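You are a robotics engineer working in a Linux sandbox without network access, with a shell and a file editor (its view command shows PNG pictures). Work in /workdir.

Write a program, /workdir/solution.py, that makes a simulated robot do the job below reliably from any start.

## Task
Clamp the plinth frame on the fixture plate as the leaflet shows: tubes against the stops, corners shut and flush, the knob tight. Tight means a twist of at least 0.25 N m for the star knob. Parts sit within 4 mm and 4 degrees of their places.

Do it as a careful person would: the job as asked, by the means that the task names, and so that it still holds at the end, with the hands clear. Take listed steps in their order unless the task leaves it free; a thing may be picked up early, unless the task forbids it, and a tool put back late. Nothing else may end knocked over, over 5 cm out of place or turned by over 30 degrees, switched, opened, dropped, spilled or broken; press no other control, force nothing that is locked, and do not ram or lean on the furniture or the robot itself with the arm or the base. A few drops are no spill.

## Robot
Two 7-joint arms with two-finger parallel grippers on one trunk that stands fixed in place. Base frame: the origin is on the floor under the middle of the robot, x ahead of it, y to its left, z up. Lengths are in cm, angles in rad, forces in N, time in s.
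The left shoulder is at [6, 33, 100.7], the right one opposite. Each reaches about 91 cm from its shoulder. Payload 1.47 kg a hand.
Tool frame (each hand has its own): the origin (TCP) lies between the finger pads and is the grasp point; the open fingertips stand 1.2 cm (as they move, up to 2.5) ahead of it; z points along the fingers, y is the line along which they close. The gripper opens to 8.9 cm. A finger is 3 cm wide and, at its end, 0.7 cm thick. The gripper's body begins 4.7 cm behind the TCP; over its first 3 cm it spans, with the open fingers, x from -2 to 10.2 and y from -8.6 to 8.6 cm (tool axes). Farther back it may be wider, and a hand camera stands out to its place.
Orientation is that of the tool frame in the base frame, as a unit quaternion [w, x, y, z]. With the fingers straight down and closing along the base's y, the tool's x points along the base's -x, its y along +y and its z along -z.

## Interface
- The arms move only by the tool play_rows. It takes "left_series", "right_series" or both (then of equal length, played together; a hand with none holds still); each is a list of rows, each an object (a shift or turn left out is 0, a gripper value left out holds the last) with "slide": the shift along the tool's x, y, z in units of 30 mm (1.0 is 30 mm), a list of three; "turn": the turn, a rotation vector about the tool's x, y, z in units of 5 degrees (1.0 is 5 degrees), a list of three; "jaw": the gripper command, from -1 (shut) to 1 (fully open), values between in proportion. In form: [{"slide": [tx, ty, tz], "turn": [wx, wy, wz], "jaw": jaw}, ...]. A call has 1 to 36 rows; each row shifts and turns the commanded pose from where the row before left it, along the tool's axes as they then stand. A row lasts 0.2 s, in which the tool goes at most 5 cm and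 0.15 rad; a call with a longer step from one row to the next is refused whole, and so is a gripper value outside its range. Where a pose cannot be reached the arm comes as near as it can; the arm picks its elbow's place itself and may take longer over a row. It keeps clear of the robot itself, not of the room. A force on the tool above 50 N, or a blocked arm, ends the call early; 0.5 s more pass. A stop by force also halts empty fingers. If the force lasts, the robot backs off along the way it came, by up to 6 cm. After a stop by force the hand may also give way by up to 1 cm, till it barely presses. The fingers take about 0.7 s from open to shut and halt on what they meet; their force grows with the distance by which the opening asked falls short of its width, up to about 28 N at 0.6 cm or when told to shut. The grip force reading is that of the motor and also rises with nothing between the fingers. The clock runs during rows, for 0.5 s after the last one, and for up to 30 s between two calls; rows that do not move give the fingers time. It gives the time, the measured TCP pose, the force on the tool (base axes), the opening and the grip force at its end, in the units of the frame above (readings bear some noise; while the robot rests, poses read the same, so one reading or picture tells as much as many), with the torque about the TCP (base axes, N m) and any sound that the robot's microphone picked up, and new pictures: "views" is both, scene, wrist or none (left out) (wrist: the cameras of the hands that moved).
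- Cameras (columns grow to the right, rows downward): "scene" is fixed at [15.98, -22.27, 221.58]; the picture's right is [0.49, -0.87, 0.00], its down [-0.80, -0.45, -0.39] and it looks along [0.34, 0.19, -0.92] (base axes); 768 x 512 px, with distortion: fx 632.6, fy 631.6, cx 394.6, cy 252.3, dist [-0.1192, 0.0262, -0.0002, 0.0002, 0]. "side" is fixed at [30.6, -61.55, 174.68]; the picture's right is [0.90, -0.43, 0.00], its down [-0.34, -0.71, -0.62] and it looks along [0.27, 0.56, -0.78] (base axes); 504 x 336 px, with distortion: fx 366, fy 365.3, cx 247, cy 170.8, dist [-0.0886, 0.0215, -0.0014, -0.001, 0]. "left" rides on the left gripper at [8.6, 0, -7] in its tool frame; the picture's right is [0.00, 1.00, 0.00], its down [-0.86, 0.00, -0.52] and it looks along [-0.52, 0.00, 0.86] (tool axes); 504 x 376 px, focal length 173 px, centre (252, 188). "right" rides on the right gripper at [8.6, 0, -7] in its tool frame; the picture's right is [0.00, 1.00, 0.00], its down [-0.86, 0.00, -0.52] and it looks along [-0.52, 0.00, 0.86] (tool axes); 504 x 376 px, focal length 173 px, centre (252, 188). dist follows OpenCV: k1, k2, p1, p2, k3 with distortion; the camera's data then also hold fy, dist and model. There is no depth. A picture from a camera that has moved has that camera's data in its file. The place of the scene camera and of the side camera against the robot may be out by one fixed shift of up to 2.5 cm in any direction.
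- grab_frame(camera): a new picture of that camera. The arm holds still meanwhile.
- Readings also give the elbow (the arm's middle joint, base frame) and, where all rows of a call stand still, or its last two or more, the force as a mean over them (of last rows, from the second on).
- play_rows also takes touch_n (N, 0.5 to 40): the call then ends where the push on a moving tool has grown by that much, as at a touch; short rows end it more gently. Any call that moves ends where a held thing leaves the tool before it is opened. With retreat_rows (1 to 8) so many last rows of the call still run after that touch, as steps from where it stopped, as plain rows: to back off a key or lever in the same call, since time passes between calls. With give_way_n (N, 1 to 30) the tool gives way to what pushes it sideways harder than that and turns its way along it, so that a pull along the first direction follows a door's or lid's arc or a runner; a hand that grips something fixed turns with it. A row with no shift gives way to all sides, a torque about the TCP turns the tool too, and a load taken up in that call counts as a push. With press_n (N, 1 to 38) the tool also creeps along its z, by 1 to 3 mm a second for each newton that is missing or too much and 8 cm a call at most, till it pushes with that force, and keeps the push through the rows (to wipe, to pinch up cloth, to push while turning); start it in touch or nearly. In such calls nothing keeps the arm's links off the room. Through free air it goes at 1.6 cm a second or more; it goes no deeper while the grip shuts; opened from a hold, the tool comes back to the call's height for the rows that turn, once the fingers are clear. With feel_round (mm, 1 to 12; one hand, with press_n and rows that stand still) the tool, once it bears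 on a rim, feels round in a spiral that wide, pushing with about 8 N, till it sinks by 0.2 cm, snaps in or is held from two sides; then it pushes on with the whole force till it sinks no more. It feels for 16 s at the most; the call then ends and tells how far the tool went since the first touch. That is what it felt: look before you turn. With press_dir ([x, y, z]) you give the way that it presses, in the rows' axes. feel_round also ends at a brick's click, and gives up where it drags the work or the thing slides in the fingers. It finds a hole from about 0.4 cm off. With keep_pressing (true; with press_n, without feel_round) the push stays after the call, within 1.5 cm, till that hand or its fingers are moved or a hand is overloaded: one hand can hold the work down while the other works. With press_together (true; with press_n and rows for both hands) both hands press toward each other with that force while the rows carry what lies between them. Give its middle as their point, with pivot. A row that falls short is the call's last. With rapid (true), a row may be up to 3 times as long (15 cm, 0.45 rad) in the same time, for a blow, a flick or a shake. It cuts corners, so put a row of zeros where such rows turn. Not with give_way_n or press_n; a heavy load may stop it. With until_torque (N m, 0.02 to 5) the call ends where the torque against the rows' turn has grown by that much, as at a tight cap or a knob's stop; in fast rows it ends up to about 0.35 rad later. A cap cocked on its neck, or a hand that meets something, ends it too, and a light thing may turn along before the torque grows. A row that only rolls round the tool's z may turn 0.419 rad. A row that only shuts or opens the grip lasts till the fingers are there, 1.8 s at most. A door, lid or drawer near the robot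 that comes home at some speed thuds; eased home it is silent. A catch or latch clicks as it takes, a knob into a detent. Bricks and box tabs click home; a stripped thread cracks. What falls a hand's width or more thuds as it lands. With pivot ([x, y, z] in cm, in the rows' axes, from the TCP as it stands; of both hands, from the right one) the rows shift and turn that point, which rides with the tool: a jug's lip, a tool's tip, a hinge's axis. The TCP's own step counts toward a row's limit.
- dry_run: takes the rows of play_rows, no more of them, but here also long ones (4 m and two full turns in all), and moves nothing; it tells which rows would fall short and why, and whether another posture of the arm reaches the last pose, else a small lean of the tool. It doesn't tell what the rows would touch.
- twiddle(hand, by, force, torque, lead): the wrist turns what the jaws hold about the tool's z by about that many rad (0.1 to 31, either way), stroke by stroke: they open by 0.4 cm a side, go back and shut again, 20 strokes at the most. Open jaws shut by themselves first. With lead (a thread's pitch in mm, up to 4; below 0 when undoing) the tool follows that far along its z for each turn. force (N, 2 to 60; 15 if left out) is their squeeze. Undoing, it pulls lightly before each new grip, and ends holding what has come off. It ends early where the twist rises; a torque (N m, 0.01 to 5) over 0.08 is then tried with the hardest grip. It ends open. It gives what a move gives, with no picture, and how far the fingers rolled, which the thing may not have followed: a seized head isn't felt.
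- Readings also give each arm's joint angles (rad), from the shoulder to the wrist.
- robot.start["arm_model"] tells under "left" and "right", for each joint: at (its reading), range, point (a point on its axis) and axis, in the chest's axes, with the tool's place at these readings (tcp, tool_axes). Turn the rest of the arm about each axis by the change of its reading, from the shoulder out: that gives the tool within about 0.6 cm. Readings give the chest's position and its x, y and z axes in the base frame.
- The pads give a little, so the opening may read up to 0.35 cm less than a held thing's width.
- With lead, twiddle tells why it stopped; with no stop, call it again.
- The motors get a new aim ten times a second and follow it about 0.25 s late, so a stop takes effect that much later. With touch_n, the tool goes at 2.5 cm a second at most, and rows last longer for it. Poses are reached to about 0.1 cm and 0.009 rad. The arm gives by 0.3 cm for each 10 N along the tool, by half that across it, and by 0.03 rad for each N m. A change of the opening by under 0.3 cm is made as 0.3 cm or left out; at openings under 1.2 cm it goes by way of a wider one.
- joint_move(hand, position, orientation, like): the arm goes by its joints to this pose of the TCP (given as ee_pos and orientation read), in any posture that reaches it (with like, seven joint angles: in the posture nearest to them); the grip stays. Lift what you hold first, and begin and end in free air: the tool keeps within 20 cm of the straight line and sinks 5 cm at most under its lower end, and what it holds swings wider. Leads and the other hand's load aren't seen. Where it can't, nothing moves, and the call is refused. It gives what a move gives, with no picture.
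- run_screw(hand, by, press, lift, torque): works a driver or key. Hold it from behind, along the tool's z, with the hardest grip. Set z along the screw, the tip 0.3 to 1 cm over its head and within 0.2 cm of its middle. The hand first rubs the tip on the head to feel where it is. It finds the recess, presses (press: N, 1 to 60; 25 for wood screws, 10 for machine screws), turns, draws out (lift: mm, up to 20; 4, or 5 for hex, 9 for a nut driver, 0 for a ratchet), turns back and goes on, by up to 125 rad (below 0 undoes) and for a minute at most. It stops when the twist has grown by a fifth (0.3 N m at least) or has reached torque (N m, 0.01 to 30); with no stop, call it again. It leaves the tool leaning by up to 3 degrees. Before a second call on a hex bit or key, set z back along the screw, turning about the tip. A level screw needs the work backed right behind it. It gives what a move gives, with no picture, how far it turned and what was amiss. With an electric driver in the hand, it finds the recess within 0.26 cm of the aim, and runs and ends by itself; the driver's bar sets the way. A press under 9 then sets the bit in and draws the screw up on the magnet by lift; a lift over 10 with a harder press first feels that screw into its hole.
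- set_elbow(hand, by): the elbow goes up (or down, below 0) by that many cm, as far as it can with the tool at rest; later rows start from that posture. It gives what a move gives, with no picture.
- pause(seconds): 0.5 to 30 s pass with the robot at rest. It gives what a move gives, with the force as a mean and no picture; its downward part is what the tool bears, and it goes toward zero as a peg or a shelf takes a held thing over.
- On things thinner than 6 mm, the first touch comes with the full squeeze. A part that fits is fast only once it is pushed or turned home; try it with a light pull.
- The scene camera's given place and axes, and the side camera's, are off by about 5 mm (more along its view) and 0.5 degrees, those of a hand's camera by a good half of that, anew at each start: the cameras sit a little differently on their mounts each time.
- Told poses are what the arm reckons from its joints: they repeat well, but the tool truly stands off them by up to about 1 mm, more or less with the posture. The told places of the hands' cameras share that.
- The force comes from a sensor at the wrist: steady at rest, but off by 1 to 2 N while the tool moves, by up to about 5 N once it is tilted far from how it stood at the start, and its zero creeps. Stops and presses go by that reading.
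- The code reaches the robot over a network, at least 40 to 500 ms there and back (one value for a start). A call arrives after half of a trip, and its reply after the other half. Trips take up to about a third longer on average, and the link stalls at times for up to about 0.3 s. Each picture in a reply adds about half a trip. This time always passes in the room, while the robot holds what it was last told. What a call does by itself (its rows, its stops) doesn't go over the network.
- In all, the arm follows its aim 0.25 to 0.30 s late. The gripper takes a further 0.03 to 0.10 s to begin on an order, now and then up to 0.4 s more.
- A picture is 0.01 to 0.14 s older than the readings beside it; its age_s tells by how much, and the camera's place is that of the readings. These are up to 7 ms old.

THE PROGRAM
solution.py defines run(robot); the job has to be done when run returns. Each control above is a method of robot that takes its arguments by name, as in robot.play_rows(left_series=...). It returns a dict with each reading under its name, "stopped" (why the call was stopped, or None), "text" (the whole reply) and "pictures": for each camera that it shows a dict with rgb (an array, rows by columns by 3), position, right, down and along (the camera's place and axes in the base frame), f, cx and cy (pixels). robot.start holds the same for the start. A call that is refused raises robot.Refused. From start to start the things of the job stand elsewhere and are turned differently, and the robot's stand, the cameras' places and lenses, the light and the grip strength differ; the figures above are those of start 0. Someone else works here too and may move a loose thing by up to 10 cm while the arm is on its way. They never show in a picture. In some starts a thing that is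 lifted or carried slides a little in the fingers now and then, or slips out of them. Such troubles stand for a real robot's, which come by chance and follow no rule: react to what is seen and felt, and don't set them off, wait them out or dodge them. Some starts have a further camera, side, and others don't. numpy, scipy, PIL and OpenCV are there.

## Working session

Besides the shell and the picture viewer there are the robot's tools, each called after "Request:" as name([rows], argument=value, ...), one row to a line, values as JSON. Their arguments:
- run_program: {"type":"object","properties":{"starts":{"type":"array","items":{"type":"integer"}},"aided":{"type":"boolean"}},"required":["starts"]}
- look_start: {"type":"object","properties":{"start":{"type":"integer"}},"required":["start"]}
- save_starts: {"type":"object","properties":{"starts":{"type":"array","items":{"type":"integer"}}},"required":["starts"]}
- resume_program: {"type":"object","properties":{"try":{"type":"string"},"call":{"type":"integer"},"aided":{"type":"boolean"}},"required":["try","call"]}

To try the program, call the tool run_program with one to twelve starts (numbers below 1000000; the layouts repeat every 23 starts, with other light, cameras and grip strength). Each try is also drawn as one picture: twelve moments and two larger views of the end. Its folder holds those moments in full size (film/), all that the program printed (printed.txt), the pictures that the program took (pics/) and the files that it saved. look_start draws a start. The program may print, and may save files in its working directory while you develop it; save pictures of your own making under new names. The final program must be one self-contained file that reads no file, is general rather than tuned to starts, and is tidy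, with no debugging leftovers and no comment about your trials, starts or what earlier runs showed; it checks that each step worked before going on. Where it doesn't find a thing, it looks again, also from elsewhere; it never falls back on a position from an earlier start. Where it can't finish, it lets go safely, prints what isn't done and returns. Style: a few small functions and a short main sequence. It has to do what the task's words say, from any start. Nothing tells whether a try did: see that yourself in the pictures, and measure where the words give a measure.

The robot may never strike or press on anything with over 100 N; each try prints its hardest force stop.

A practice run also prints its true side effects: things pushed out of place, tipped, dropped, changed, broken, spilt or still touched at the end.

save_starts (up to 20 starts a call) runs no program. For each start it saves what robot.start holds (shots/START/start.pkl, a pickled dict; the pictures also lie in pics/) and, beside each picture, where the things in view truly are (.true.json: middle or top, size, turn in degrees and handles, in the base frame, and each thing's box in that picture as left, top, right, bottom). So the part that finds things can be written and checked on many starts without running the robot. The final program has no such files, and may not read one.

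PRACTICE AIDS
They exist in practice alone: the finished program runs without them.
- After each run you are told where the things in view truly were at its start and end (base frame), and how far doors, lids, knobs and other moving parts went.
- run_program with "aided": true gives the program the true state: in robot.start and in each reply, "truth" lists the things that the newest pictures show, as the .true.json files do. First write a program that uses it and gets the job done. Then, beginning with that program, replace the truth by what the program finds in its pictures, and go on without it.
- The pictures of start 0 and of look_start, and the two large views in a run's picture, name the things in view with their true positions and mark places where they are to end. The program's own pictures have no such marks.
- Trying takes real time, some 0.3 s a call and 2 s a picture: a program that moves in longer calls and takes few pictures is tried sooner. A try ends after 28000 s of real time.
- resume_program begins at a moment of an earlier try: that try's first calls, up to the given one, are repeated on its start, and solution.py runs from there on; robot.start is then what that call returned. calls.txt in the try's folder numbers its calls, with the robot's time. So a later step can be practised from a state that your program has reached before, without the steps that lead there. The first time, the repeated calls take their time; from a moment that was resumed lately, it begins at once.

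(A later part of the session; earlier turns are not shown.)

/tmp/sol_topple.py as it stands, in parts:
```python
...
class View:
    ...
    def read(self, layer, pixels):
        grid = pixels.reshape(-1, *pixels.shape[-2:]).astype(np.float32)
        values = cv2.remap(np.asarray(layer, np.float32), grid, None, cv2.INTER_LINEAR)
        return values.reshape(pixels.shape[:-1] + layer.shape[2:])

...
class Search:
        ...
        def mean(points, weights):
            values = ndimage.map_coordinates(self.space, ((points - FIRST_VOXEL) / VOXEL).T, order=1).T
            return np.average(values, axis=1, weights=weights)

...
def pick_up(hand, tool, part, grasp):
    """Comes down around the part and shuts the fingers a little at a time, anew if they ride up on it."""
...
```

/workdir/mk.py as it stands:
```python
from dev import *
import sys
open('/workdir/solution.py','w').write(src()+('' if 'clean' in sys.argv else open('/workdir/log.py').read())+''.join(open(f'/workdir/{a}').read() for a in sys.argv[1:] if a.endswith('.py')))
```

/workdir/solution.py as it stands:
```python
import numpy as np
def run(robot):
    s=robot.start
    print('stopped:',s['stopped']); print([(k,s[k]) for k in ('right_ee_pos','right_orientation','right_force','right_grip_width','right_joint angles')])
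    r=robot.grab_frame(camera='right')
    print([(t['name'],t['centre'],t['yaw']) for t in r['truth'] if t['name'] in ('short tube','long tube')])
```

Request:
resume_program(try="035_start1001", call=441, aided=true)

```text
start 1001: the program ran to its end; ended at 1046 s after 1 calls; force stops 0; side effects: none; picture: runs/037_start1001/film.png
truly, at the start (base frame, cm): locating stop middle [67.6, -12.9, 76.9], turned -93.0 degrees; locating stop middle [73.2, -13.2, 76.9], turned -93.0 degrees; locating stop middle [68.6, -33.9, 76.5], turned 6.0 degrees; locating stop middle [71.9, -24.6, 76.5], turned -128.0 degrees; long tube middle [54.1, 26.7, 75.0], turned -173.0 degrees; short tube middle [46.0, 35.3, 75.0], turned -99.0 degrees; short tube middle [82.4, 33.6, 75.0], turned -109.0 degrees; long tube middle [65.0, 32.0, 75.0], turned 0.0 degrees; clamp bar middle [44.8, -7.3, 74.6], turned 174.0 degrees; star knob middle [60.4, -27.1, 75.3], turned -177.0 degrees; square stop rack middle [70.2, -15.8, 75.2], turned -93.0 degrees
truly, at the end (base frame, cm): locating stop middle [64.0, 18.5, 78.5], turned -78.0 degrees; locating stop middle [69.0, -1.5, 78.5], turned -81.0 degrees; locating stop middle [64.0, -6.5, 78.5], turned 39.0 degrees; locating stop middle [69.0, 13.5, 78.5], turned -111.0 degrees; long tube middle [66.8, 6.0, 79.0], turned 90.0 degrees; short tube middle [61.6, 16.2, 79.0], turned -180.0 degrees; short tube middle [61.1, -4.2, 79.0], turned 180.0 degrees; long tube middle [65.0, 32.0, 75.0], turned 0.0 degrees; clamp bar middle [44.8, -7.3, 74.6], turned 174.0 degrees; star knob middle [60.4, -27.1, 75.3], turned -177.0 degrees; ball handle middle [61.5, 47.0, 76.5], turned -90.0 degrees; push cap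 middle [55.5, 47.5, 74.8], turned -90.0 degrees; angle stop middle [68.5, 46.0, 76.5], turned -90.0 degrees; bending lever middle [60.7, 53.5, 76.2], turned 0.0 degrees; tall stop middle [73.5, 46.0, 77.3], turned -90.0 degrees; short stop rack middle [71.0, 46.0, 75.0], turned -90.0 degrees
stopped: None
[('right_ee_pos', [50.76, 6.12, 90.15]), ('right_orientation', [-0.001, 0.963, -0.001, 0.268]), ('right_force', [0.4, -0.2, -0.1]), ('right_grip_width', 8.88), ('right_joint angles', [0.939, 0.288, -0.15, 2.014, -0.679, 0.555, 1.339])]
[('long tube', [66.8, 6.0, 79.0], 90.0), ('short tube', [61.6, 16.2, 79.0], -180.0), ('short tube', [61.1, -4.2, 79.0], 180.0), ('long tube', [65.0, 32.0, 75.0], 0.0)]
```

```bash
cd /workdir; head -3 solution.py
```

```text
import numpy as np
def run(robot):
    s=robot.start
```

Request:
resume_program(try="035_start1001", call=444, aided=true)

```text
start 1001: the program ran to its end; ended at 1052 s after 1 calls; force stops 0; side effects: none; picture: runs/038_start1001/film.png
truly, at the start (base frame, cm): locating stop middle [67.6, -12.9, 76.9], turned -93.0 degrees; locating stop middle [73.2, -13.2, 76.9], turned -93.0 degrees; locating stop middle [68.6, -33.9, 76.5], turned 6.0 degrees; locating stop middle [71.9, -24.6, 76.5], turned -128.0 degrees; long tube middle [54.1, 26.7, 75.0], turned -173.0 degrees; short tube middle [46.0, 35.3, 75.0], turned -99.0 degrees; short tube middle [82.4, 33.6, 75.0], turned -109.0 degrees; long tube middle [65.0, 32.0, 75.0], turned 0.0 degrees; clamp bar middle [44.8, -7.3, 74.6], turned 174.0 degrees; star knob middle [60.4, -27.1, 75.3], turned -177.0 degrees; square stop rack middle [70.2, -15.8, 75.2], turned -93.0 degrees
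truly, at the end (base frame, cm): locating stop middle [64.0, 18.5, 78.5], turned -78.0 degrees; locating stop middle [69.0, -1.5, 78.5], turned -81.0 degrees; locating stop middle [64.0, -6.5, 78.5], turned 39.0 degrees; locating stop middle [69.0, 13.5, 78.5], turned -111.0 degrees; long tube middle [66.8, 6.0, 79.0], turned 90.0 degrees; short tube middle [61.6, 16.2, 79.0], turned -180.0 degrees; short tube middle [61.1, -4.2, 79.0], turned 180.0 degrees; long tube middle [65.0, 32.0, 75.0], turned 0.0 degrees; clamp bar middle [44.8, -7.3, 74.6], turned 174.0 degrees; star knob middle [60.4, -27.1, 75.3], turned -177.0 degrees; square stop rack middle [70.2, -15.9, 75.2], turned -93.0 degrees; ball handle middle [61.5, 47.0, 76.5], turned -90.0 degrees; push cap middle [55.5, 47.5, 74.8], turned -90.0 degrees; angle stop middle [68.5, 46.0, 76.5], turned -90.0 degrees; bending lever middle [60.7, 53.5, 76.2], turned 0.0 degrees; tall stop middle [73.5, 46.0, 77.3], turned -90.0 degrees
stopped: None
[('right_ee_pos', [59.22, -3.83, 80.84]), ('right_orientation', [-0.001, 0.996, -0.002, 0.087]), ('right_force', [-0.6, -0.8, 2.6]), ('right_grip_width', 3.43), ('right_joint angles', [0.541, 0.552, -0.023, 1.806, -0.126, 0.634, 0.621])]
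[('long tube', [66.8, 6.0, 79.0], 90.0), ('short tube', [61.6, 16.2, 79.0], -180.0), ('short tube', [61.1, -4.2, 79.0], 180.0), ('long tube', [65.0, 32.0, 75.0], 0.0)]
```

```bash
cd /workdir && cp /tmp/sol_topple.py solution.py && python3 - <<'E'
import glob,re,numpy as np
num=lambda s:[float(x) for x in re.findall(r'-?\d+\.?\d*',s)]
R=[];P=[]
for f in sorted(glob.glob('runs/03[0-6]_*/log.txt')):
    L=[l for l in open(f).read().split('\n') if 'TEXT' not in l]
    for i,l in enumerate(L):
        if l.startswith('== mend') and 'tube' in l:
            blk=L[i+1:i+12]; g=[b for b in blk if 'mend.pick_up.grip' in b]; t=[b for b in blk if 'mend.touch' in b]; tr=[b for b in blk if 'mend.travel' in b]
            if not g or not t: continue
            def p(b): m=re.findall(r'\[([^\]]*)\]',b); return num(m[1]),num(m[2]),num(m[3])
            a,an,F=p(g[0]); F0=p(tr[0])[2]; ti=np.radians(abs(an[1]))
            R.append((a[2]-2.52*np.cos(ti)-1.5*np.sin(ti)-78,F[2]-F0[2],'STOP' in t[0],'short' in l))
R=np.array(R); print(len(R),'tip over plate pct',np.percentile(R[:,0],[0,5,25,50,75,95,100]).round(2))
for lo,hi in ((-1,.1),(.1,.15),(.15,.2),(.2,.3),(.3,.4),(.4,1)):
    m=(R[:,0]>=lo)&(R[:,0]<hi)
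    if m.any(): print(lo,hi,m.sum(),'Fz mean %.1f max %.1f'%(R[m,1].mean(),R[m,1].max()),'shift stopped %.2f'%R[m,2].mean())
E
```

```text
131 tip over plate pct [0.01 0.11 0.24 0.31 0.37 0.45 0.49]
-1 0.1 5 Fz mean -0.2 max 0.1 shift stopped 0.20
0.1 0.15 6 Fz mean -0.3 max 0.0 shift stopped 0.17
0.15 0.2 10 Fz mean 0.6 max 3.3 shift stopped 0.10
0.2 0.3 41 Fz mean -0.1 max 0.9 shift stopped 0.10
0.3 0.4 49 Fz mean 0.1 max 2.6 shift stopped 0.04
0.4 1 20 Fz mean 0.4 max 3.0 shift stopped 0.20
```

```bash
cd /workdir && ls && ls src && wc -l src/*
```

```text
__pycache__
cal.py
col.py
crop.py
dev.py
dims.py
drops.py
ed.py
ex1.py
ex2.py
ex3.py
ex4.py
ex5.py
ex6.py
ex7.py
ex8.py
ex9.py
final_v1.py
geo.py
kin.py
lib0.py
log.py
lp.py
ls_truth.py
mk.py
mont.py
ov.py
par.sh
pics
rep.py
resume.py
runs
scenes.py
sets.py
sh.py
shots
solution.py
src
src_v1
src_v2
src_v3
src_v4
src_v5
src_v6
start0
t_cal.py
t_carry.py
t_col.py
t_dbg.py
t_det.py
t_det2.py
t_empty.py
t_extra.py
t_find.py
t_hist.py
t_inhand.py
t_knob.py
t_knob2.py
t_knob3.py
t_leaf.py
t_mem.py
t_plan.py
t_plate.py
t_plate2.py
t_show.py
t_sight.py
t_stock.py
t_vox.py
t_vox2.py
t_vox3.py
tr.py
v
x_bar.py
x_knob.py
x_one.py
x_oth.py
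x_oth2.py
a_base.py
a_parts.py
b_view.py
c_search.py
d_find.py
e_bench.py
f_hand.py
g_plan.py
h_job.py
  110 src/a_base.py
  113 src/a_parts.py
  111 src/b_view.py
  126 src/c_search.py
  178 src/d_find.py
  140 src/e_bench.py
  154 src/f_hand.py
  303 src/g_plan.py
  425 src/h_job.py
 1660 total
```

```bash
cd /workdir && cat src/h_job.py
```

```text
# ---------------------------------------------------------------- the leaflet's steps

@dataclass(frozen=True, eq=False)
class Step:
    name: str
    kind: Kind
    place: np.ndarray             # in the plate's frame
    push: tuple = (0, 0, 0)       # the way in which a tube goes home against the stops
    clearance: tuple = (0, 0, 0)  # how far off its place a tube is first set down

    def error(self, seen):
        """How far the ends of a part, as seen in the plate's frame, are from their places."""
        reach = self.kind.top[:, 0].max() * (self.kind.period == 180)
        ends = [(reach, 0, 0), (-reach, 0, 0)]
        return np.linalg.norm(apply(seen.pose, ends) - apply(self.place, ends), axis=1).max()


# A short tube pushed against the back tube would lever that round its stop. So the short
# tubes are laid a hair short, and the front tube shuts all four corners in one push.
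STEPS = [
    Step('back right stop', STOP, pose((7.5, -7.5, -2))),
    Step('back left stop', STOP, pose((7.5, 7.5, -2))),
    Step('left stop', STOP, pose((2.5, 12.5, -2))),
    Step('right stop', STOP, pose((2.5, -12.5, -2))),
    Step('back tube', LONG, pose((5.25, 0, 0), 90), (1, 0, 0), (-0.6, 0, 0)),
    Step('left tube', SHORT, pose((0, 10.25, 0)), (0, 1, 0), (-0.5, -0.4, 0)),
    Step('right tube', SHORT, pose((0, -10.25, 0)), (0, -1, 0), (-0.5, 0.4, 0)),
    Step('front tube', LONG, pose((-5.05, 0, 0), 90), (1, 0, 0), (-0.8, 0, 0)),
    Step('clamp bar', BAR, pose((0, 0, 2))),
    Step('star knob', KNOB, pose((0, 0, 3.2))),
]
NEARLY_THERE = 1.3
HEADROOM = 1.6
THREAD_LENGTH = 0.85
THREAD_PITCH_MM = 1.5
SIDE_STIFFNESS = 17.0
TIGHT = 0.4
ASKEW = (0, 25, -25)
MOST_TROUBLES = 14
MOST_MOVES = 30


# ---------------------------------------------------------------- looking round

def sweep(hand, askew=0):
    """Pictures of this hand's half of the bench."""
    stations = [(45, 30, 20), (64, 30, 22), (79, 32, 31), (62, 5, 31), (46, 10, 20)]
    hand.grip(FULL_OPENING)
    return [hand.look_from((x, 6 + hand.side * (y + askew / 6), 103), -hand.side * askew * (x < 70), tilt)
            for x, y, tilt in stations]


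def get_bearings(hand):
    """Finds the plate, and corrects the hand's camera by it; gives the pictures taken."""
    hand.unfold()
    for askew in ASKEW:
        views = sweep(hand, askew)
        hand.wood = wood_colour(views)
        for view in views:
            view.sort_colours(hand.wood)
        plate = find_plate(views)
        if plate is None:
            continue
        close = [hand.look_from(apply(plate, (-1.5, 0, 19)), -85 * hand.side),
                 hand.look_from(apply(plate, (4, 10 * hand.side, 20)), 40 * hand.side, 0)]
        hand.plate, hand.mount, agree = calibrate(views[3:] + close, plate)
        if agree:
            for view in views:
                view.set_mount(hand.mount)
            hand.rest()
            return views
    raise Trouble('the fixture plate was not found')


def first_look(hands):
    """What stands on the bench at the start."""
    views = [view for hand in hands for view in get_bearings(hand)]
    bench = Bench(hands[0].plate)
    bench.take_stock(views)
    return bench


def survey(bench, hands):
    """Looks over the plate and the whole bench again, each time from other places."""
    bench.surveys += 1
    views = []
    for hand in hands:
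        hand.rest()
    for hand in hands:
        views += sweep(hand, ASKEW[bench.surveys % 3])
        if hand is hands[0]:
            inspect(bench, hand, len(bench.placed) + 1)
        hand.rest()
    bench.take_stock(views)


def seen_in_place(view, plate, steps):
    """The parts of these steps in the plate's frame, up to the first that is not nearly in its place."""
    plate = register(view, plate, [Part(step.kind, plate @ step.place) for step in steps])
    for step in steps:
        seen = refine([view], Part(step.kind, plate @ step.place), 0.6)
        seen.pose = inv(plate) @ seen.pose
        if seen.score < (0.62 if any(step.push) else 0.35) or step.error(seen) > NEARLY_THERE:
            return
        yield step, seen


def inspect(bench, hand, count):
    """Looks down on the plate, twice if need be, and notes how far the first steps are done."""
    hand.travel(shifted(hand.aim, UP * max(TRAVEL_HEIGHT - hand.aim[2, 3], 0)))
    hand.grip(FULL_OPENING)
    bench.placed = {}
    for place, heading in (((-7, 0, 23), 0), ((-2, 3 * hand.side, 23), -40 * hand.side)):
        if len(bench.placed) < count:
            view = bench.screen(hand.look_from(apply(hand.plate, place), heading))
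            bench.placed = max(bench.placed, dict(seen_in_place(view, hand.plate, STEPS[:count])), key=len)


# ---------------------------------------------------------------- handling a part

def approach(bench, move, part):
    """Brings the hand over the part, looking as it comes; gives the tool pose at which to take it."""
    hand, tool = move.hand, move.start @ move.grasp.pose
    hand.grip(move.grasp.opening if move.grasp.width else 0)
    hand.travel(shifted(tool, 4 * UP - 3 * tool[:3, 2]))
    seen = sight(bench, hand, part)
    tool = seen.pose @ inv(part.pose) @ tool
    hand.go(shifted(tool, 3.2 * UP))
    sight(bench, hand, seen)
    return tool


def sight(bench, hand, part):
    """The part as the hand's camera has it now, unless the fingers hide it."""
    view = bench.screen(hand.look())
    if view.shows(apply(part.pose, probes(part.kind)[2])).mean() < 0.25:
        return part
    seen = refine([view], part, 0.5)
    if seen.score < 0.45:
        raise Trouble(f'the {part.kind.name} is no longer where it was')
    return seen


def pick_up(hand, tool, part, grasp):
    """Comes down around the part and shuts the fingers a little at a time, anew if they ride up on it."""
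    for _ in range(5):
        if hand.move(tool, stride=0.5, touch_n=7):
            raise Trouble(f'the fingers met something on the way to the {part.kind.name}')
        hand.grip(*np.arange(hand.opening - 0.35, max(grasp.width - 0.5, 1.2), -0.35), 0)
        rode_up = hand.pose[2, 3] > tool[2, 3] + 0.35
        if not rode_up and hand.opening > min(grasp.width - 0.5, 1.5):
            return
        hand.grip(grasp.opening)
        if not rode_up:
            break
    raise Trouble(f'the fingers missed the {part.kind.name}')


def take(bench, move, part):
    pick_up(move.hand, approach(bench, move, part), part, move.grasp)
    move.hand.load = part, move
    bench.loose.remove(part)
    move.hand.go(shifted(move.hand.aim, 3 * UP), stride=1)


def carry(bench, hand, goal):
    """Takes the load to the goal, only as high as it needs to clear what stands on the way."""
    part, move = hand.load
    load = np.vstack([apply(inv(move.grasp.held), probes(part.kind)[1]),
                      finger_points(move.grasp.width, move.grasp.width)])
    heights = np.maximum(bench.heights(), BARE + CLUTTER_HEIGHT * (bench.others > BENCH))
    start, *goals = hand.route(goal)
    way, spare = np.array(way_through(start, goals)), start[2, 3] - hand.aim[2, 3]
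    for points, gap in ((apply(way, BODY), 1), (apply(way, load), 2)):
        spare = np.minimum(spare, np.min(points[..., 2] - widen(heights, gap)[cell_of(points)], 1) - HEADROOM)
    sinks = np.minimum.accumulate(ndimage.minimum_filter1d(spare, 3)).clip(0)
    hand.travel(goal, [shifted(frame, -sink * UP) for frame, sink in zip(way, sinks)])


def let_go(hand):
    hand.grip(hand.opening + 2 * FINGER_GAP)
    hand.load = None
    hand.go(shifted(hand.aim, 5 * UP), stride=1.5)


def drag(bench, move, part):
    """Slides a part into the open with the shut fingertips on its top."""
    hand, shift = move.hand, move.end[:3, 3] - move.start[:3, 3]
    hand.go(shifted(approach(bench, move, part), 0.8 * UP), stride=1.5)
    if not hand.touch(-2 * UP, 0.2, 3):
        raise Trouble(f'the fingers missed the {part.kind.name}')
    hand.play([{}] * 3, **hand.pressing(7))
    hand.move(shifted(hand.aim, shift), stride=0.7, **hand.pressing(7))
    hand.go(shifted(hand.pose, 3 * UP), stride=1)


def set_down(bench, hand, tool):
    carry(bench, hand, shifted(tool, 3 * UP))
    hand.touch(-4.5 * UP, 0.15)
    let_go(hand)


def set_aside(bench, move, part):
    take(bench, move, part)
    set_down(bench, move.hand, move.end @ move.grasp.held)


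def put_away(bench, hand):
    """Sets down on the bench whatever the hand still holds, and opens it."""
    if hand.load and hand.opening > 0.5:
        part, move = hand.load
        room, k = Room(bench, part), GRASPS[part.kind].index(move.grasp)
        spots = [room.holds(hand, spot, 0)[k] for spot in room.resting_places()]
        _, spot = min([(NO_WAY - 1, move.start)] + spots, key=first)
        set_down(bench, hand, spot @ move.grasp.held)
    elif hand.reply[f'{hand.name}_finger_force'] > 8 and hand.opening > 0.5:
        let_go(hand)
    hand.load = None


# ---------------------------------------------------------------- putting a part in its place

def thread(hand, step, tool):
    """Lowers a stop's pin into its hole, or the bar's hole over the stud."""
    depth = 2 if step.kind is STOP else STUD_HEIGHT - 2

    def height():
        return hand.pose[2, 3] - tool[2, 3]

    hand.touch(-(height() + 0.3) * UP, 0.2, 6)
    if height() > depth - 0.7:
        hand.play([{}] * 3, feel_round=5, **hand.pressing(12))
    if depth - 0.7 >= height() > 0.3:
        hand.play([{}] * 6, give_way_n=2, **hand.pressing(8))
    if height() > 0.8:
        raise Trouble(f'the {step.name} did not go home')


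def push_home(hand, step, tool):
    """Slides a tube against what stops it, leaving no strain in the grip."""
    way, free = hand.plate[:3, :3] @ step.push, hand.force
    sideways = step.kind is SHORT
    hand.touch(way * (way @ (tool - hand.aim)[:3, 3] + (0.25 if sideways else 0.45)), 0.05)
    if sideways:
        hand.go(shifted(hand.aim, -way * max((free - hand.force) @ way - 0.5, 0) / SIDE_STIFFNESS))


def lay_tube(hand, step, tool):
    """Lowers a tube onto the plate. A long one is pushed home; a short one has to be measured first."""
    hand.touch((tool[2, 3] - hand.aim[2, 3] - 0.6) * UP, 0.15)
    if hand.pose[2, 3] > tool[2, 3] + 0.8:
        raise Trouble(f'the {step.name} came down on something')
    if step.kind is LONG:
        push_home(hand, step, tool)


def twiddle(hand, by, torque):
    """Screws the knob down, or up; gives the reason if that ended early."""
    lead = THREAD_PITCH_MM * np.sign(by)
    return hand.note(hand.robot.twiddle(hand=hand.name, by=by, force=15, torque=torque, lead=lead))


def tighten(bench, hand, tool):
    """Turns the knob till the twist rises; that counts only if it has come down its thread."""
    start, hand.load = hand.pose[2, 3], None
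    stopped = next(filter(None, (twiddle(hand, 15, TIGHT) for _ in range(5))), '')
    down = hand.pose[2, 3] < max(start - THREAD_LENGTH / 2, tool[2, 3] + 0.3)
    bench.tight = down and 'torque asked for' in stopped
    hand.go(shifted(hand.aim, 10 * UP))
    hand.unfold()


def loosen(bench, hand):
    bench.tight = False
    twiddle(hand, -4, 3 * TIGHT)
    hand.go(shifted(hand.aim, 10 * UP))
    hand.unfold()


def start_knob(hand, tool):
    """Sets the knob on the stud's end."""
    hand.touch((tool[2, 3] - hand.aim[2, 3]) * UP, 0.1, 5)
    if hand.pose[2, 3] > tool[2, 3] + THREAD_LENGTH + 0.7:
        raise Trouble('the knob did not find the stud')
    hand.play([{}] * 3, feel_round=5, **hand.pressing(8))
    hand.play([{}] * 4, give_way_n=2, **hand.pressing(4))


def fit(bench, move, part, step):
    """Fetches a part and puts it in its place."""
    hand = move.hand
    tool = hand.plate @ inv(bench.plate.pose) @ move.end @ move.grasp.held
    over = shifted(tool, hand.plate[:3, :3] @ step.clearance)
    take(bench, move, part)
    carry(bench, hand, shifted(over, 5 * UP))
    hand.go(shifted(over, 3.1 * UP), stride=1)
    if step.kind is KNOB:
        start_knob(hand, tool)
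        tighten(bench, hand, tool)
    else:
        (lay_tube if any(step.push) else thread)(hand, step, tool)
        let_go(hand)


def mend(bench, move, part, step):
    """Takes hold of a part that is nearly in its place, and slides or turns it the rest of the way."""
    hand = move.hand
    tool = hand.plate @ inv(bench.plate.pose) @ move.end @ move.grasp.held
    there = shifted(tool, (move.start - move.end)[:3, 3])
    bench.mended[step] += 1
    hand.grip(move.grasp.opening + 0.3 * any(step.push))
    hand.travel(shifted(there, 3.5 * UP))
    pick_up(hand, there, part, move.grasp)
    if step.kind is KNOB:
        return loosen(bench, hand) if bench.tight else tighten(bench, hand, tool)
    way = hand.plate[:3, :3] @ step.push
    shift = (tool - there)[:3, 3]
    hand.touch(shift - way * (way @ shift + 0.15 * (step.kind is SHORT)), 0.05, 2.5)
    (push_home if any(step.push) else thread)(hand, step, tool)
    let_go(hand)


# ---------------------------------------------------------------- the job

def out_of_place(bench):
    """The steps whose parts are on the plate but not quite right."""
    def tolerance(step):
        fresh = any(step.push) and step is STEPS[len(bench.placed) - 1]
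        return min((0.12 if fresh else 0.3) + 0.03 * bench.mended[step], 0.38)

    return [step for step, seen in bench.placed.items()
            if step.kind is not KNOB and step.error(seen) > tolerance(step)]


def undone(bench):
    """The steps that are still to be done or mended, in their order."""
    off = out_of_place(bench)
    return [step for step in STEPS
            if step not in bench.placed or step in off or (step.kind is KNOB and not bench.tight)]


def choose(bench, hands):
    """The next move, with the part and the step that it is for. Parts that lie astray come first."""
    if bench.tight and len(bench.placed) < len(STEPS):
        raise Trouble('the clamped parts do not all show')
    step = STEPS[-1] if bench.tight else undone(bench)[0]
    strays = sorted((part for part in bench.loose if part.astray), key=lambda part: -part.middle[2])
    for part in strays:
        own = next(own for own in STEPS[len(bench.placed):] if own.kind is part.kind)
        move = Planner(bench, hands, part, own).first_move(own is step and len(strays) == 1)
        if move.cost < NO_WAY:
            return move, part, own
    if step in bench.placed:
        part = Part(step.kind, bench.plate.pose @ bench.placed[step].pose)
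        move = plan_mend(bench, hands, part, step)
        if move.cost < NO_WAY or len(bench.placed) == len(STEPS):
            return move, part, step
        bench.loose.append(bench.fitted[-1])
        bench.placed.popitem()
        return choose(bench, hands)
    options = [(Planner(bench, hands, part, step).first_move(), part, step)
               for part in bench.loose if part.kind is step.kind]
    if not options:
        raise Trouble(f'no {step.kind.name} was found')
    return min(options, key=lambda option: option[0].cost)


def advance(bench, hands):
    """Makes one move toward the job's end, and checks what came of it."""
    move, part, step = choose(bench, hands)
    if move.cost >= NO_WAY:
        raise Trouble(f'the {part.kind.name} cannot be reached')
    for hand in hands:
        if hand is not move.hand or hand.twisted():
            hand.rest()
    bench.failed[move.hand, move.grasp] += 1
    if move.final:
        count = max(len(bench.placed), STEPS.index(step) + 1)
        (mend if step in bench.placed else fit)(bench, move, part, step)
        inspect(bench, move.hand, count)
        if len(bench.placed) < count:
            raise Trouble(f'the {STEPS[len(bench.placed)].name} is not in its place')
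    else:
        (set_aside if move.grasp.width else drag)(bench, move, part)
        survey(bench, hands)
    bench.failed[move.hand, move.grasp] -= 1


def work(bench, hands):
    """Goes on till nothing is undone, and takes stock anew after each trouble."""
    for troubles in range(MOST_TROUBLES):
        try:
            if troubles or not bench.all_found():
                for hand in hands:
                    put_away(bench, hand)
                survey(bench, hands)
            for _ in range(MOST_MOVES):
                if not undone(bench):
                    return
                advance(bench, hands)
        except (Trouble, hands[0].robot.Refused) as trouble:
            print(f'Looking again, since {trouble}.')


def finish(bench, hands):
    """Clears the hands away, and tells what is left undone."""
    for hand in hands:
        with contextlib.suppress(Trouble, hand.robot.Refused):
            put_away(bench, hand)
            hand.rest()
    left = ', '.join(step.name for step in undone(bench))
    print(f'Not done: {left}.' if left else 'The frame is clamped.')


def run(robot):
    hands = [Hand(robot, 'left'), Hand(robot, 'right')]
    try:
        bench = first_look(hands)
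    except (Trouble, robot.Refused) as trouble:
        print(f'Nothing is done, since {trouble}.')
        return
    work(bench, hands)
    finish(bench, hands)
```

```bash
cd /workdir && cat src/g_plan.py; cat resume.py; cat x_one.py; cat mk.py
```

```text
# ---------------------------------------------------------------- choosing grasps

SHOULDER = np.array([6.0, 33.0, 100.7])
FINGER_GAP = 0.6
REGRASP_COST = 2.0
DRAG_COST = 4.0
DETOUR_COST = 10.0
NO_WAY = 1e6


@dataclass(eq=False)
class Grasp:
    pose: np.ndarray  # of the tool in the part's frame, as the fingers come down
    held: np.ndarray  # the same, once they have shut and turned the part straight
    width: float
    cost: float
    exact: bool       # good for fitting the part, and not just for shifting it

    @property
    def opening(self):
        return min(self.width + 2 * FINGER_GAP, FULL_OPENING)


def grasps(width, lowest, offsets, tilts, exact=True, turn=0, skews=(0,), frame=np.eye(4)):
    """Grasps across `width`, with the pads' lowest corner that far over the part's foot."""
    out = []
    for (offset, cost), tilt, skew in itertools.product(offsets.items(), tilts, skews):
        tip = (offset, 0, lowest + 1.6 * abs(np.sin(np.radians(tilt))))
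        tool, held = [inv(frame) @ tool_pose(tip, heading, tilt) @ pose(-UP * fingertip(width))
                      for heading in (turn + skew, turn)]
        span = width / np.cos(np.radians(skew)) + 3 * abs(np.tan(np.radians(skew)))
        out.append(Grasp(tool, held, span, cost + abs(skew) / 15, exact))
    return out


TILTS = (-20, -10, 0, 10, 20, 30, 40, 50, 57)
LYING, ON_RIM, ON_EDGE = resting(STOP, 90), resting(KNOB, 90), resting(BAR, roll=90)
GRASPS = {
    LONG: grasps(2, 0.3, {1.2: 0, 0: 0.3, 3.7: 5}, TILTS[1:5])
    + grasps(2, 0.3, {-1.5: 0.8, 2.5: 0.8, -3.7: 3}, TILTS[1:6], False),
    SHORT: grasps(2, 0.3, {-1.4: 0, -2.2: 0.5, 0: 0, 1.4: 0.3}, TILTS[1:6])
    + grasps(2, 0.3, {-1.4: 0, 0: 0}, TILTS[5:], False, skews=(-40, -20, 0, 20, 40))
    + grasps(2, 0.3, {-3.2: 2, 3.2: 2}, TILTS[2:6], False),
    BAR: grasps(2.5, 0.2, {0: 0, 1.2: 0.3, -1.2: 0.4, 2.4: 1.2, -2.4: 1.5, 4.4: 5}, TILTS[1:7])
    + grasps(2.5, 0.2, {0: 0, -2.8: 1, 2.8: 1}, TILTS[5:], False, skews=(-45, -25, 25, 45))
    + [grasp for turn in (0, 180) for grasp in
       grasps(1.2, 1.0, {0: 0, -2.5: 1, 2.5: 1}, TILTS[1:], False, turn, frame=ON_EDGE)],
    KNOB: grasps(3.7, 0.8, {0: 0}, [0], turn=30)
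    + grasps(3.7, 0.8, {0: 0, 0.5: 0.6, -0.5: 0.6}, TILTS[:6], False, 30)
    + [grasp for turn in (0, 180) for grasp in
       grasps(4.2, 0.2, {0: 0}, (-50, -40, 0, 40, 50), False, turn, frame=ON_RIM)],
    STOP: grasps(2.5, 2.35, {0: 0, 0.45: 0.2, -0.45: 0.2}, TILTS[1:])
    + grasps(2.5, 0.25, {1: 0}, (-45, -40, -33), frame=LYING)
    + grasps(2.5, 0.25, {1: 0}, (33, 40, 45), turn=180, frame=LYING)
    + grasps(2.5, 0.25, {1: 0}, (-45, -40), False, 180, frame=LYING)
    + [grasp for turn in (90, -90) for grasp in
       grasps(5, 0.25, {0: 1}, TILTS, False, turn, (-20, 0, 20), LYING)]
    + [grasp for turn in (0, 180) for grasp in
       grasps(2.5, 0.25, {1: 0}, TILTS[2:], False, turn, range(-36, 37, 12), LYING)],
}


def shell(near, far, step):
    """Points on the solid between two rectangles, each given as (x0, x1, y0, y1, z)."""
    sizes = [max(end[k + 1] - end[k] for end in (near, far)) for k in (0, 2)] + [far[4] - near[4]]
    u, v, w = np.meshgrid(*[np.linspace(0, 1, int(abs(size) / step) + 2) for size in sizes])
    skin = (u % 1 == 0) | (v % 1 == 0) | (w % 1 == 0)
    x0, x1, y0, y1, z = (np.array(near) + np.outer(w[skin], np.subtract(far, near))).T
    return np.stack([x0 + u[skin] * (x1 - x0), y0 + v[skin] * (y1 - y0), z], -1)


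BODY = np.vstack([shell((-2.5, 3.5, -5.5, 5.5, -4.3), (-4.4, 4.4, -5.6, 5.6, -15), 1.3),
                  shell((-6.5, -3, -2.5, 2.5, -7.5), (-6.5, -3, -2.5, 2.5, -12.5), 1.0),
                  shell((7, 11.2, -1.9, 1.9, -5.8), (7, 11.2, -1.9, 1.9, -10), 1.0),
                  shell((4, 11, -2, 2, -10), (4, 7, -2, 2, -16), 1.5),
                  shell((-5.5, 5.5, -5.5, 5.5, -15), (-6.5, 6.5, -6.5, 6.5, -31), 2.5)])


@functools.lru_cache
def finger_points(width, opening):
    """Points on the fingers and their links, all the way from `opening` to shut on `width`."""
    inner, outer, tip = width / 2 + 0.3, opening / 2, fingertip(width) + 0.1
    elbow_y, elbow_z = finger_elbow(opening)
    finger = np.vstack([
        shell((-1.6, 1.6, inner, outer + 0.75, tip), (-1.6, 1.6, inner, outer + 1.3, tip - 4.2), 0.5),
        shell((-1.7, 1.7, inner, outer + 2.2, tip - 4.0), (-1.7, 1.7, 1, elbow_y + 0.5, elbow_z + 0.4), 0.9)])
    return np.vstack([finger, finger * (1, -1, 1)])


def strain(side, tools):
    """What these tool poses cost an arm, in reach and in wrist posture."""
    shoulder, ahead = SHOULDER * (1, side, 1), tools[:, :3, 2]
    stretch = 0.0
    for lift in (0.0, np.maximum(TRAVEL_HEIGHT - tools[:, 2:3, 3], 0)):
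        way = shoulder - (tools[:, :3, 3] + lift * UP - 24.7 * ahead)
        axial = np.sum(way * ahead, axis=1)
        radial = np.linalg.norm(way - axial[:, None] * ahead, axis=1)
        stretch = np.maximum(stretch, np.hypot(axial, radial - 7.6))
    way = tools[:, :2, 3] - shoulder[:2]
    heading = np.degrees(np.arctan2(tools[:, 0, 1], -tools[:, 1, 1]))
    tilt = np.degrees(np.arctan2(tools[:, 2, 0], -tools[:, 2, 2]))
    twist = abs(heading - np.degrees(np.arctan2(way[:, 1], way[:, 0])))
    cost = (tilt / 30) ** 2 * np.where(tilt < 0, 1.5, 1) + (twist / 110) ** 2 + ramp(stretch, 60, 64.3)
    fit = (ahead[:, 2] < -0.4) & (twist < 140) & (stretch < 64.3)
    return np.where(fit, cost, NO_WAY)


def first(items):
    return items[0]


class Room:
    """The space that a hand has when it takes or sets down one part."""

    def __init__(self, bench, part):
        self.bench, self.part = bench, part
        heights = bench.heights(without=part)
        self.near = {gap: widen(heights, gap) for gap in (0.0, 0.25, 0.5, 1.0, 2.0)}
        self.edge = widen(1.0 - bench.top, 2.0) > 0

    def cost(self, tool, width, opening):
        """What it costs that the hand, at this pose, comes near other things."""
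        body, fingers = apply(tool, BODY), apply(tool, finger_points(width, opening))
        if (body[:, 2] < self.near[1.0][cell_of(body)]).any():
            return NO_WAY
        cells = cell_of(fingers)
        return sum(cost for gap, cost in ((0.25, NO_WAY), (0.5, 1.5), (1.0, 0.7))
                   if (fingers[:, 2] < self.near[gap][cells]).any())

    def crowding(self, frame, gap):
        """How many cells under the part, were it to lie so, come that near to anything else."""
        part = Part(self.part.kind, frame)
        return ((self.near[gap] > part.foot + 0.1) | self.edge)[footprint(part)].sum()

    def holds(self, hand, frame, clearance=None):
        """For each grasp: what it costs to take the part that lies so, and the pose that is grasped.

        With a clearance, the same for setting it down, which begins that far off.
        """
        kind, out = self.part.kind, []
        turns = np.array([frame @ pose(yaw=yaw) for yaw in np.arange(0, 360, kind.period)])
        for grasp in GRASPS[kind]:
            tools = turns @ (grasp.pose if clearance is None else grasp.held)
            costs, best = strain(hand.side, tools) + NO_WAY * (abs(tools[:, 2, 1]) > 0.03), (NO_WAY, None)
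            for k in np.argsort(costs):
                if costs[k] < best[0]:
                    tight = self.cost(tools[k], grasp.width, grasp.opening)
                    if np.any(clearance):
                        off = shifted(tools[k], clearance)
                        tight = max(tight, self.cost(off, grasp.width, grasp.opening))
                    if tight < NO_WAY and clearance is None and not np.allclose(grasp.pose, grasp.held):
                        tight += self.crowding(tools[k] @ inv(grasp.held), 0.25) / 4
                    best = min(best, (costs[k] + tight, turns[k]), key=first)
            out.append((best[0] + self.bench.failed[hand, grasp], best[1]))
        return out

    def resting_places(self):
        """Free places in front of the plate, where either hand can take the part anew."""
        kind = self.part.kind
        stances = [(resting(kind), [0] if kind.is_round else range(0, 180, 45))]
        if abs(self.part.pose[2, 2] - 1) > 0.2 and kind in (STOP, KNOB, BAR):
            stances.append(({STOP: LYING, KNOB: ON_RIM, BAR: ON_EDGE}[kind], range(0, 360, 45)))
        places = apply(self.bench.plate.pose, corners((-16, -19, -22), (0, -8, 8, -16, 16, -24, 24), [0]))
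        for frame, turns in stances:
            for turn in turns:
                spots = (pose((x, y, BENCH), turn) @ frame for x, y, _ in places)
                yield from itertools.islice((spot for spot in spots if not self.crowding(spot, 2.0)), 2)

    def slides(self):
        """Shifts that take the part into the open without meeting anything, and how it then lies."""
        part = self.part
        yaws = yaw_of(part.pose) + np.array([-90, 90]) if part.on_edge else range(0, 360, 30)
        if part.kind is STOP and not part.leaning:
            yaws = [yaw for yaw in yaws if abs(pose(yaw=yaw)[:3, 0] @ part.pose[:3, 2]) > 0.9]
        for yaw, length in itertools.product(yaws, (3, 6, 10, 15, 22, 30)):
            shift = apply(pose(yaw=yaw), (length, 0, 0))
            middle = part.middle + shift
            end = pose((*middle[:2], part.foot), yaw + 90) if part.on_edge else shifted(part.pose, shift)
            if self.near[0.0][cell_of(middle)] > part.foot - 0.2 and not self.crowding(end, 1.0):
                crowd = [self.crowding(shifted(part.pose, shift * k / 4), 0.25) for k in range(5)]
                if crowd == sorted(crowd, reverse=True):
                    yield shift, end

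    def presses(self, hand):
        """The best tool poses with the shut fingertips on the part's top, with their costs."""
        part = self.part
        x, y, _ = part.kind.top.max(axis=0)
        offsets = np.unique(corners(np.linspace(-1, 1, 5) * max(x - 2, 0) / 1.2,
                                    np.array([0, -1, 1]) * (y - 0.4) * part.upright,
                                    np.array([0, -1, 1]) * (part.kind is STOP)), axis=0)
        if part.kind is BAR:
            offsets = offsets[abs(offsets[:, 0]) > 1.5]  # a fingertip would wedge in its hole
        centre = (*part.pieces[0].mean(axis=0)[:2], np.vstack(part.pieces)[:, 2].max())
        rows = np.array([(*offset, *angles) for offset in offsets
                         for angles in itertools.product(range(-90, 91, 15), TILTS[2:], (0, -20, 20))])
        if part.on_edge:
            rows = rows[(rows[:, 4] >= 20) & (rows[:, 5] != 0)]  # only a fingertip's corner lets it topple
        spots = centre + rows[:, :3] @ part.pose[:3, :3].T
        from_tip = np.zeros_like(rows)
        from_tip[:, :2], from_tip[:, 2] = np.sign(rows[:, 4:]) * (1.5, -0.5), -fingertip(0)
        tools = poses(np.c_[spots, rows[:, 3:] * (1, -1, 1) + (0, 0, 180)]) @ poses(from_tip)
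        costs = strain(hand.side, tools) + abs(rows) @ (0.3, 1.5, 1.5, 0, 0, 0.15)
        options = ((costs[k] + self.cost(tools[k], 0, 0), tools[k])
                   for k in np.argsort(costs) if costs[k] < NO_WAY)
        return sorted(itertools.islice((option for option in options if option[0] < NO_WAY), 30), key=first)


@dataclass
class Move:
    """One move of a part by one hand. Without a grasp's width it is a drag along the bench."""
    cost: float
    hand: Hand = None
    grasp: Grasp = None
    start: np.ndarray = None
    end: np.ndarray = None
    final: bool = False


def cheapest(moves):
    return min(moves, key=lambda move: move.cost, default=Move(NO_WAY))


def best_carry(kind, takes, sets, final):
    """The cheapest move with one grasp that serves both to take the part and to set it down."""
    return cheapest(Move(take[0] + put[0] + grasp.cost, hand, grasp, take[1], put[1], final)
                    for hand in takes for grasp, take, put in zip(GRASPS[kind], takes[hand], sets[hand])
                    if grasp.exact or not final)


def best_drag(room, hand, shift, presses):
    """The move with the first of these presses that has room all along the shift."""
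    start = room.part.pose
    for cost, tool in presses:
        way = np.array([shifted(tool, shift * share) for share in (0.3, 0.6, 1.0)])
        if max(strain(hand.side, way)) + max(room.cost(there, 0, 0) for there in way) < NO_WAY:
            grasp = Grasp(inv(start) @ tool, inv(start) @ tool, 0.0, 0.0, False)
            return Move(cost / 2 + np.linalg.norm(shift) / 10, hand, grasp, start, shifted(start, shift))
    return Move(NO_WAY)


class Planner:
    """Weighs the ways of bringing one part to a step's place."""

    def __init__(self, bench, hands, part, step):
        self.bench, self.hands, self.part, self.room = bench, hands, part, Room(bench, part)
        self.takes = self.holds(part.pose)
        self.sets = self.holds(bench.plate.pose @ step.place, step.clearance)
        self.rests = self.holds(next(self.room.resting_places(), part.pose), 0)

    def holds(self, frame, clearance=None):
        return {hand: self.room.holds(hand, frame, clearance) for hand in self.hands}

    def with_onward(self, move, frame, extra):
        """The move, charged with what is left to do once the part lies so."""
        if move.cost < NO_WAY:
            kind, there = self.part.kind, self.holds(frame)
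            move.cost += extra + min(
                best_carry(kind, there, self.sets, True).cost,
                best_carry(kind, there, self.rests, False).cost + DETOUR_COST,
                best_carry(kind, there, there, False).cost / 2 + DETOUR_COST * (3 - frame[2, 2]))
        return move

    def regrasps(self):
        for spot in self.room.resting_places():
            move = best_carry(self.part.kind, self.takes, self.holds(spot, 0), False)
            yield self.with_onward(move, spot, REGRASP_COST)

    def drags(self):
        presses = {hand: self.room.presses(hand) for hand in self.hands}
        for shift, end in self.room.slides():
            move = cheapest(best_drag(self.room, hand, shift, presses[hand]) for hand in self.hands)
            yield self.with_onward(move, end, DRAG_COST + DETOUR_COST * self.part.astray)

    def first_move(self, its_turn=True):
        """The first move of the cheapest way, with the cost of that whole way."""
        part, moves = self.part, []
        can_take = best_carry(part.kind, self.takes, self.takes, False).cost < NO_WAY
        if can_take and not self.bench.under_plate(part):
            if its_turn and not part.leaning:
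                moves.append(best_carry(part.kind, self.takes, self.sets, True))
            if cheapest(moves).cost > REGRASP_COST + 2:
                moves += self.regrasps()
        would_topple = part.kind is STOP and abs(part.pose[2, 2]) > 0.9
        if cheapest(moves).cost > DRAG_COST + 4 and not would_topple:
            moves += self.drags()
        return cheapest(moves)


def plan_mend(bench, hands, part, step):
    """The move that slides a part from nearly its place into it.

    A tube is taken a little away from its stops, lest the fingers shut it into them.
    """
    goal = bench.plate.pose @ step.place
    aside = -0.3 * bench.plate.pose[:3, :3] @ step.push
    room, start = Room(bench, part), shifted(goal, (part.pose - goal)[:3, 3] + aside)
    takes = {hand: room.holds(hand, start) for hand in hands}
    move = best_carry(part.kind, takes, takes, True)
    if move.cost < NO_WAY:
        move.end = shifted(move.start, (goal - start)[:3, 3])
    return move


# ================= development: goes on from a moment of an earlier try
_Bench=Bench
_work=work
def _gb(hand,_f=get_bearings):
    _H.setdefault('hands',[]).append(hand); return _f(hand)
get_bearings=_gb
def Bench(plate):
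    b=_Bench(plate); h=_H['hands'][0]; inspect(b,h,10); h.rest(); return b


_survey=survey
def survey(bench,hands):
    _survey(bench,hands); raise SystemExit
_run1=run
def run(robot):
    try: _run1(robot)
    except SystemExit: print(''.join(l[:130]+'\n' for l in open('log.txt').read().split('\n') if l.startswith('==') or ' drag' in l or 'SEEN' in l))
from dev import *
import sys
open('/workdir/solution.py','w').write(src()+('' if 'clean' in sys.argv else open('/workdir/log.py').read())+''.join(open(f'/workdir/{a}').read() for a in sys.argv[1:] if a.endswith('.py')))
```

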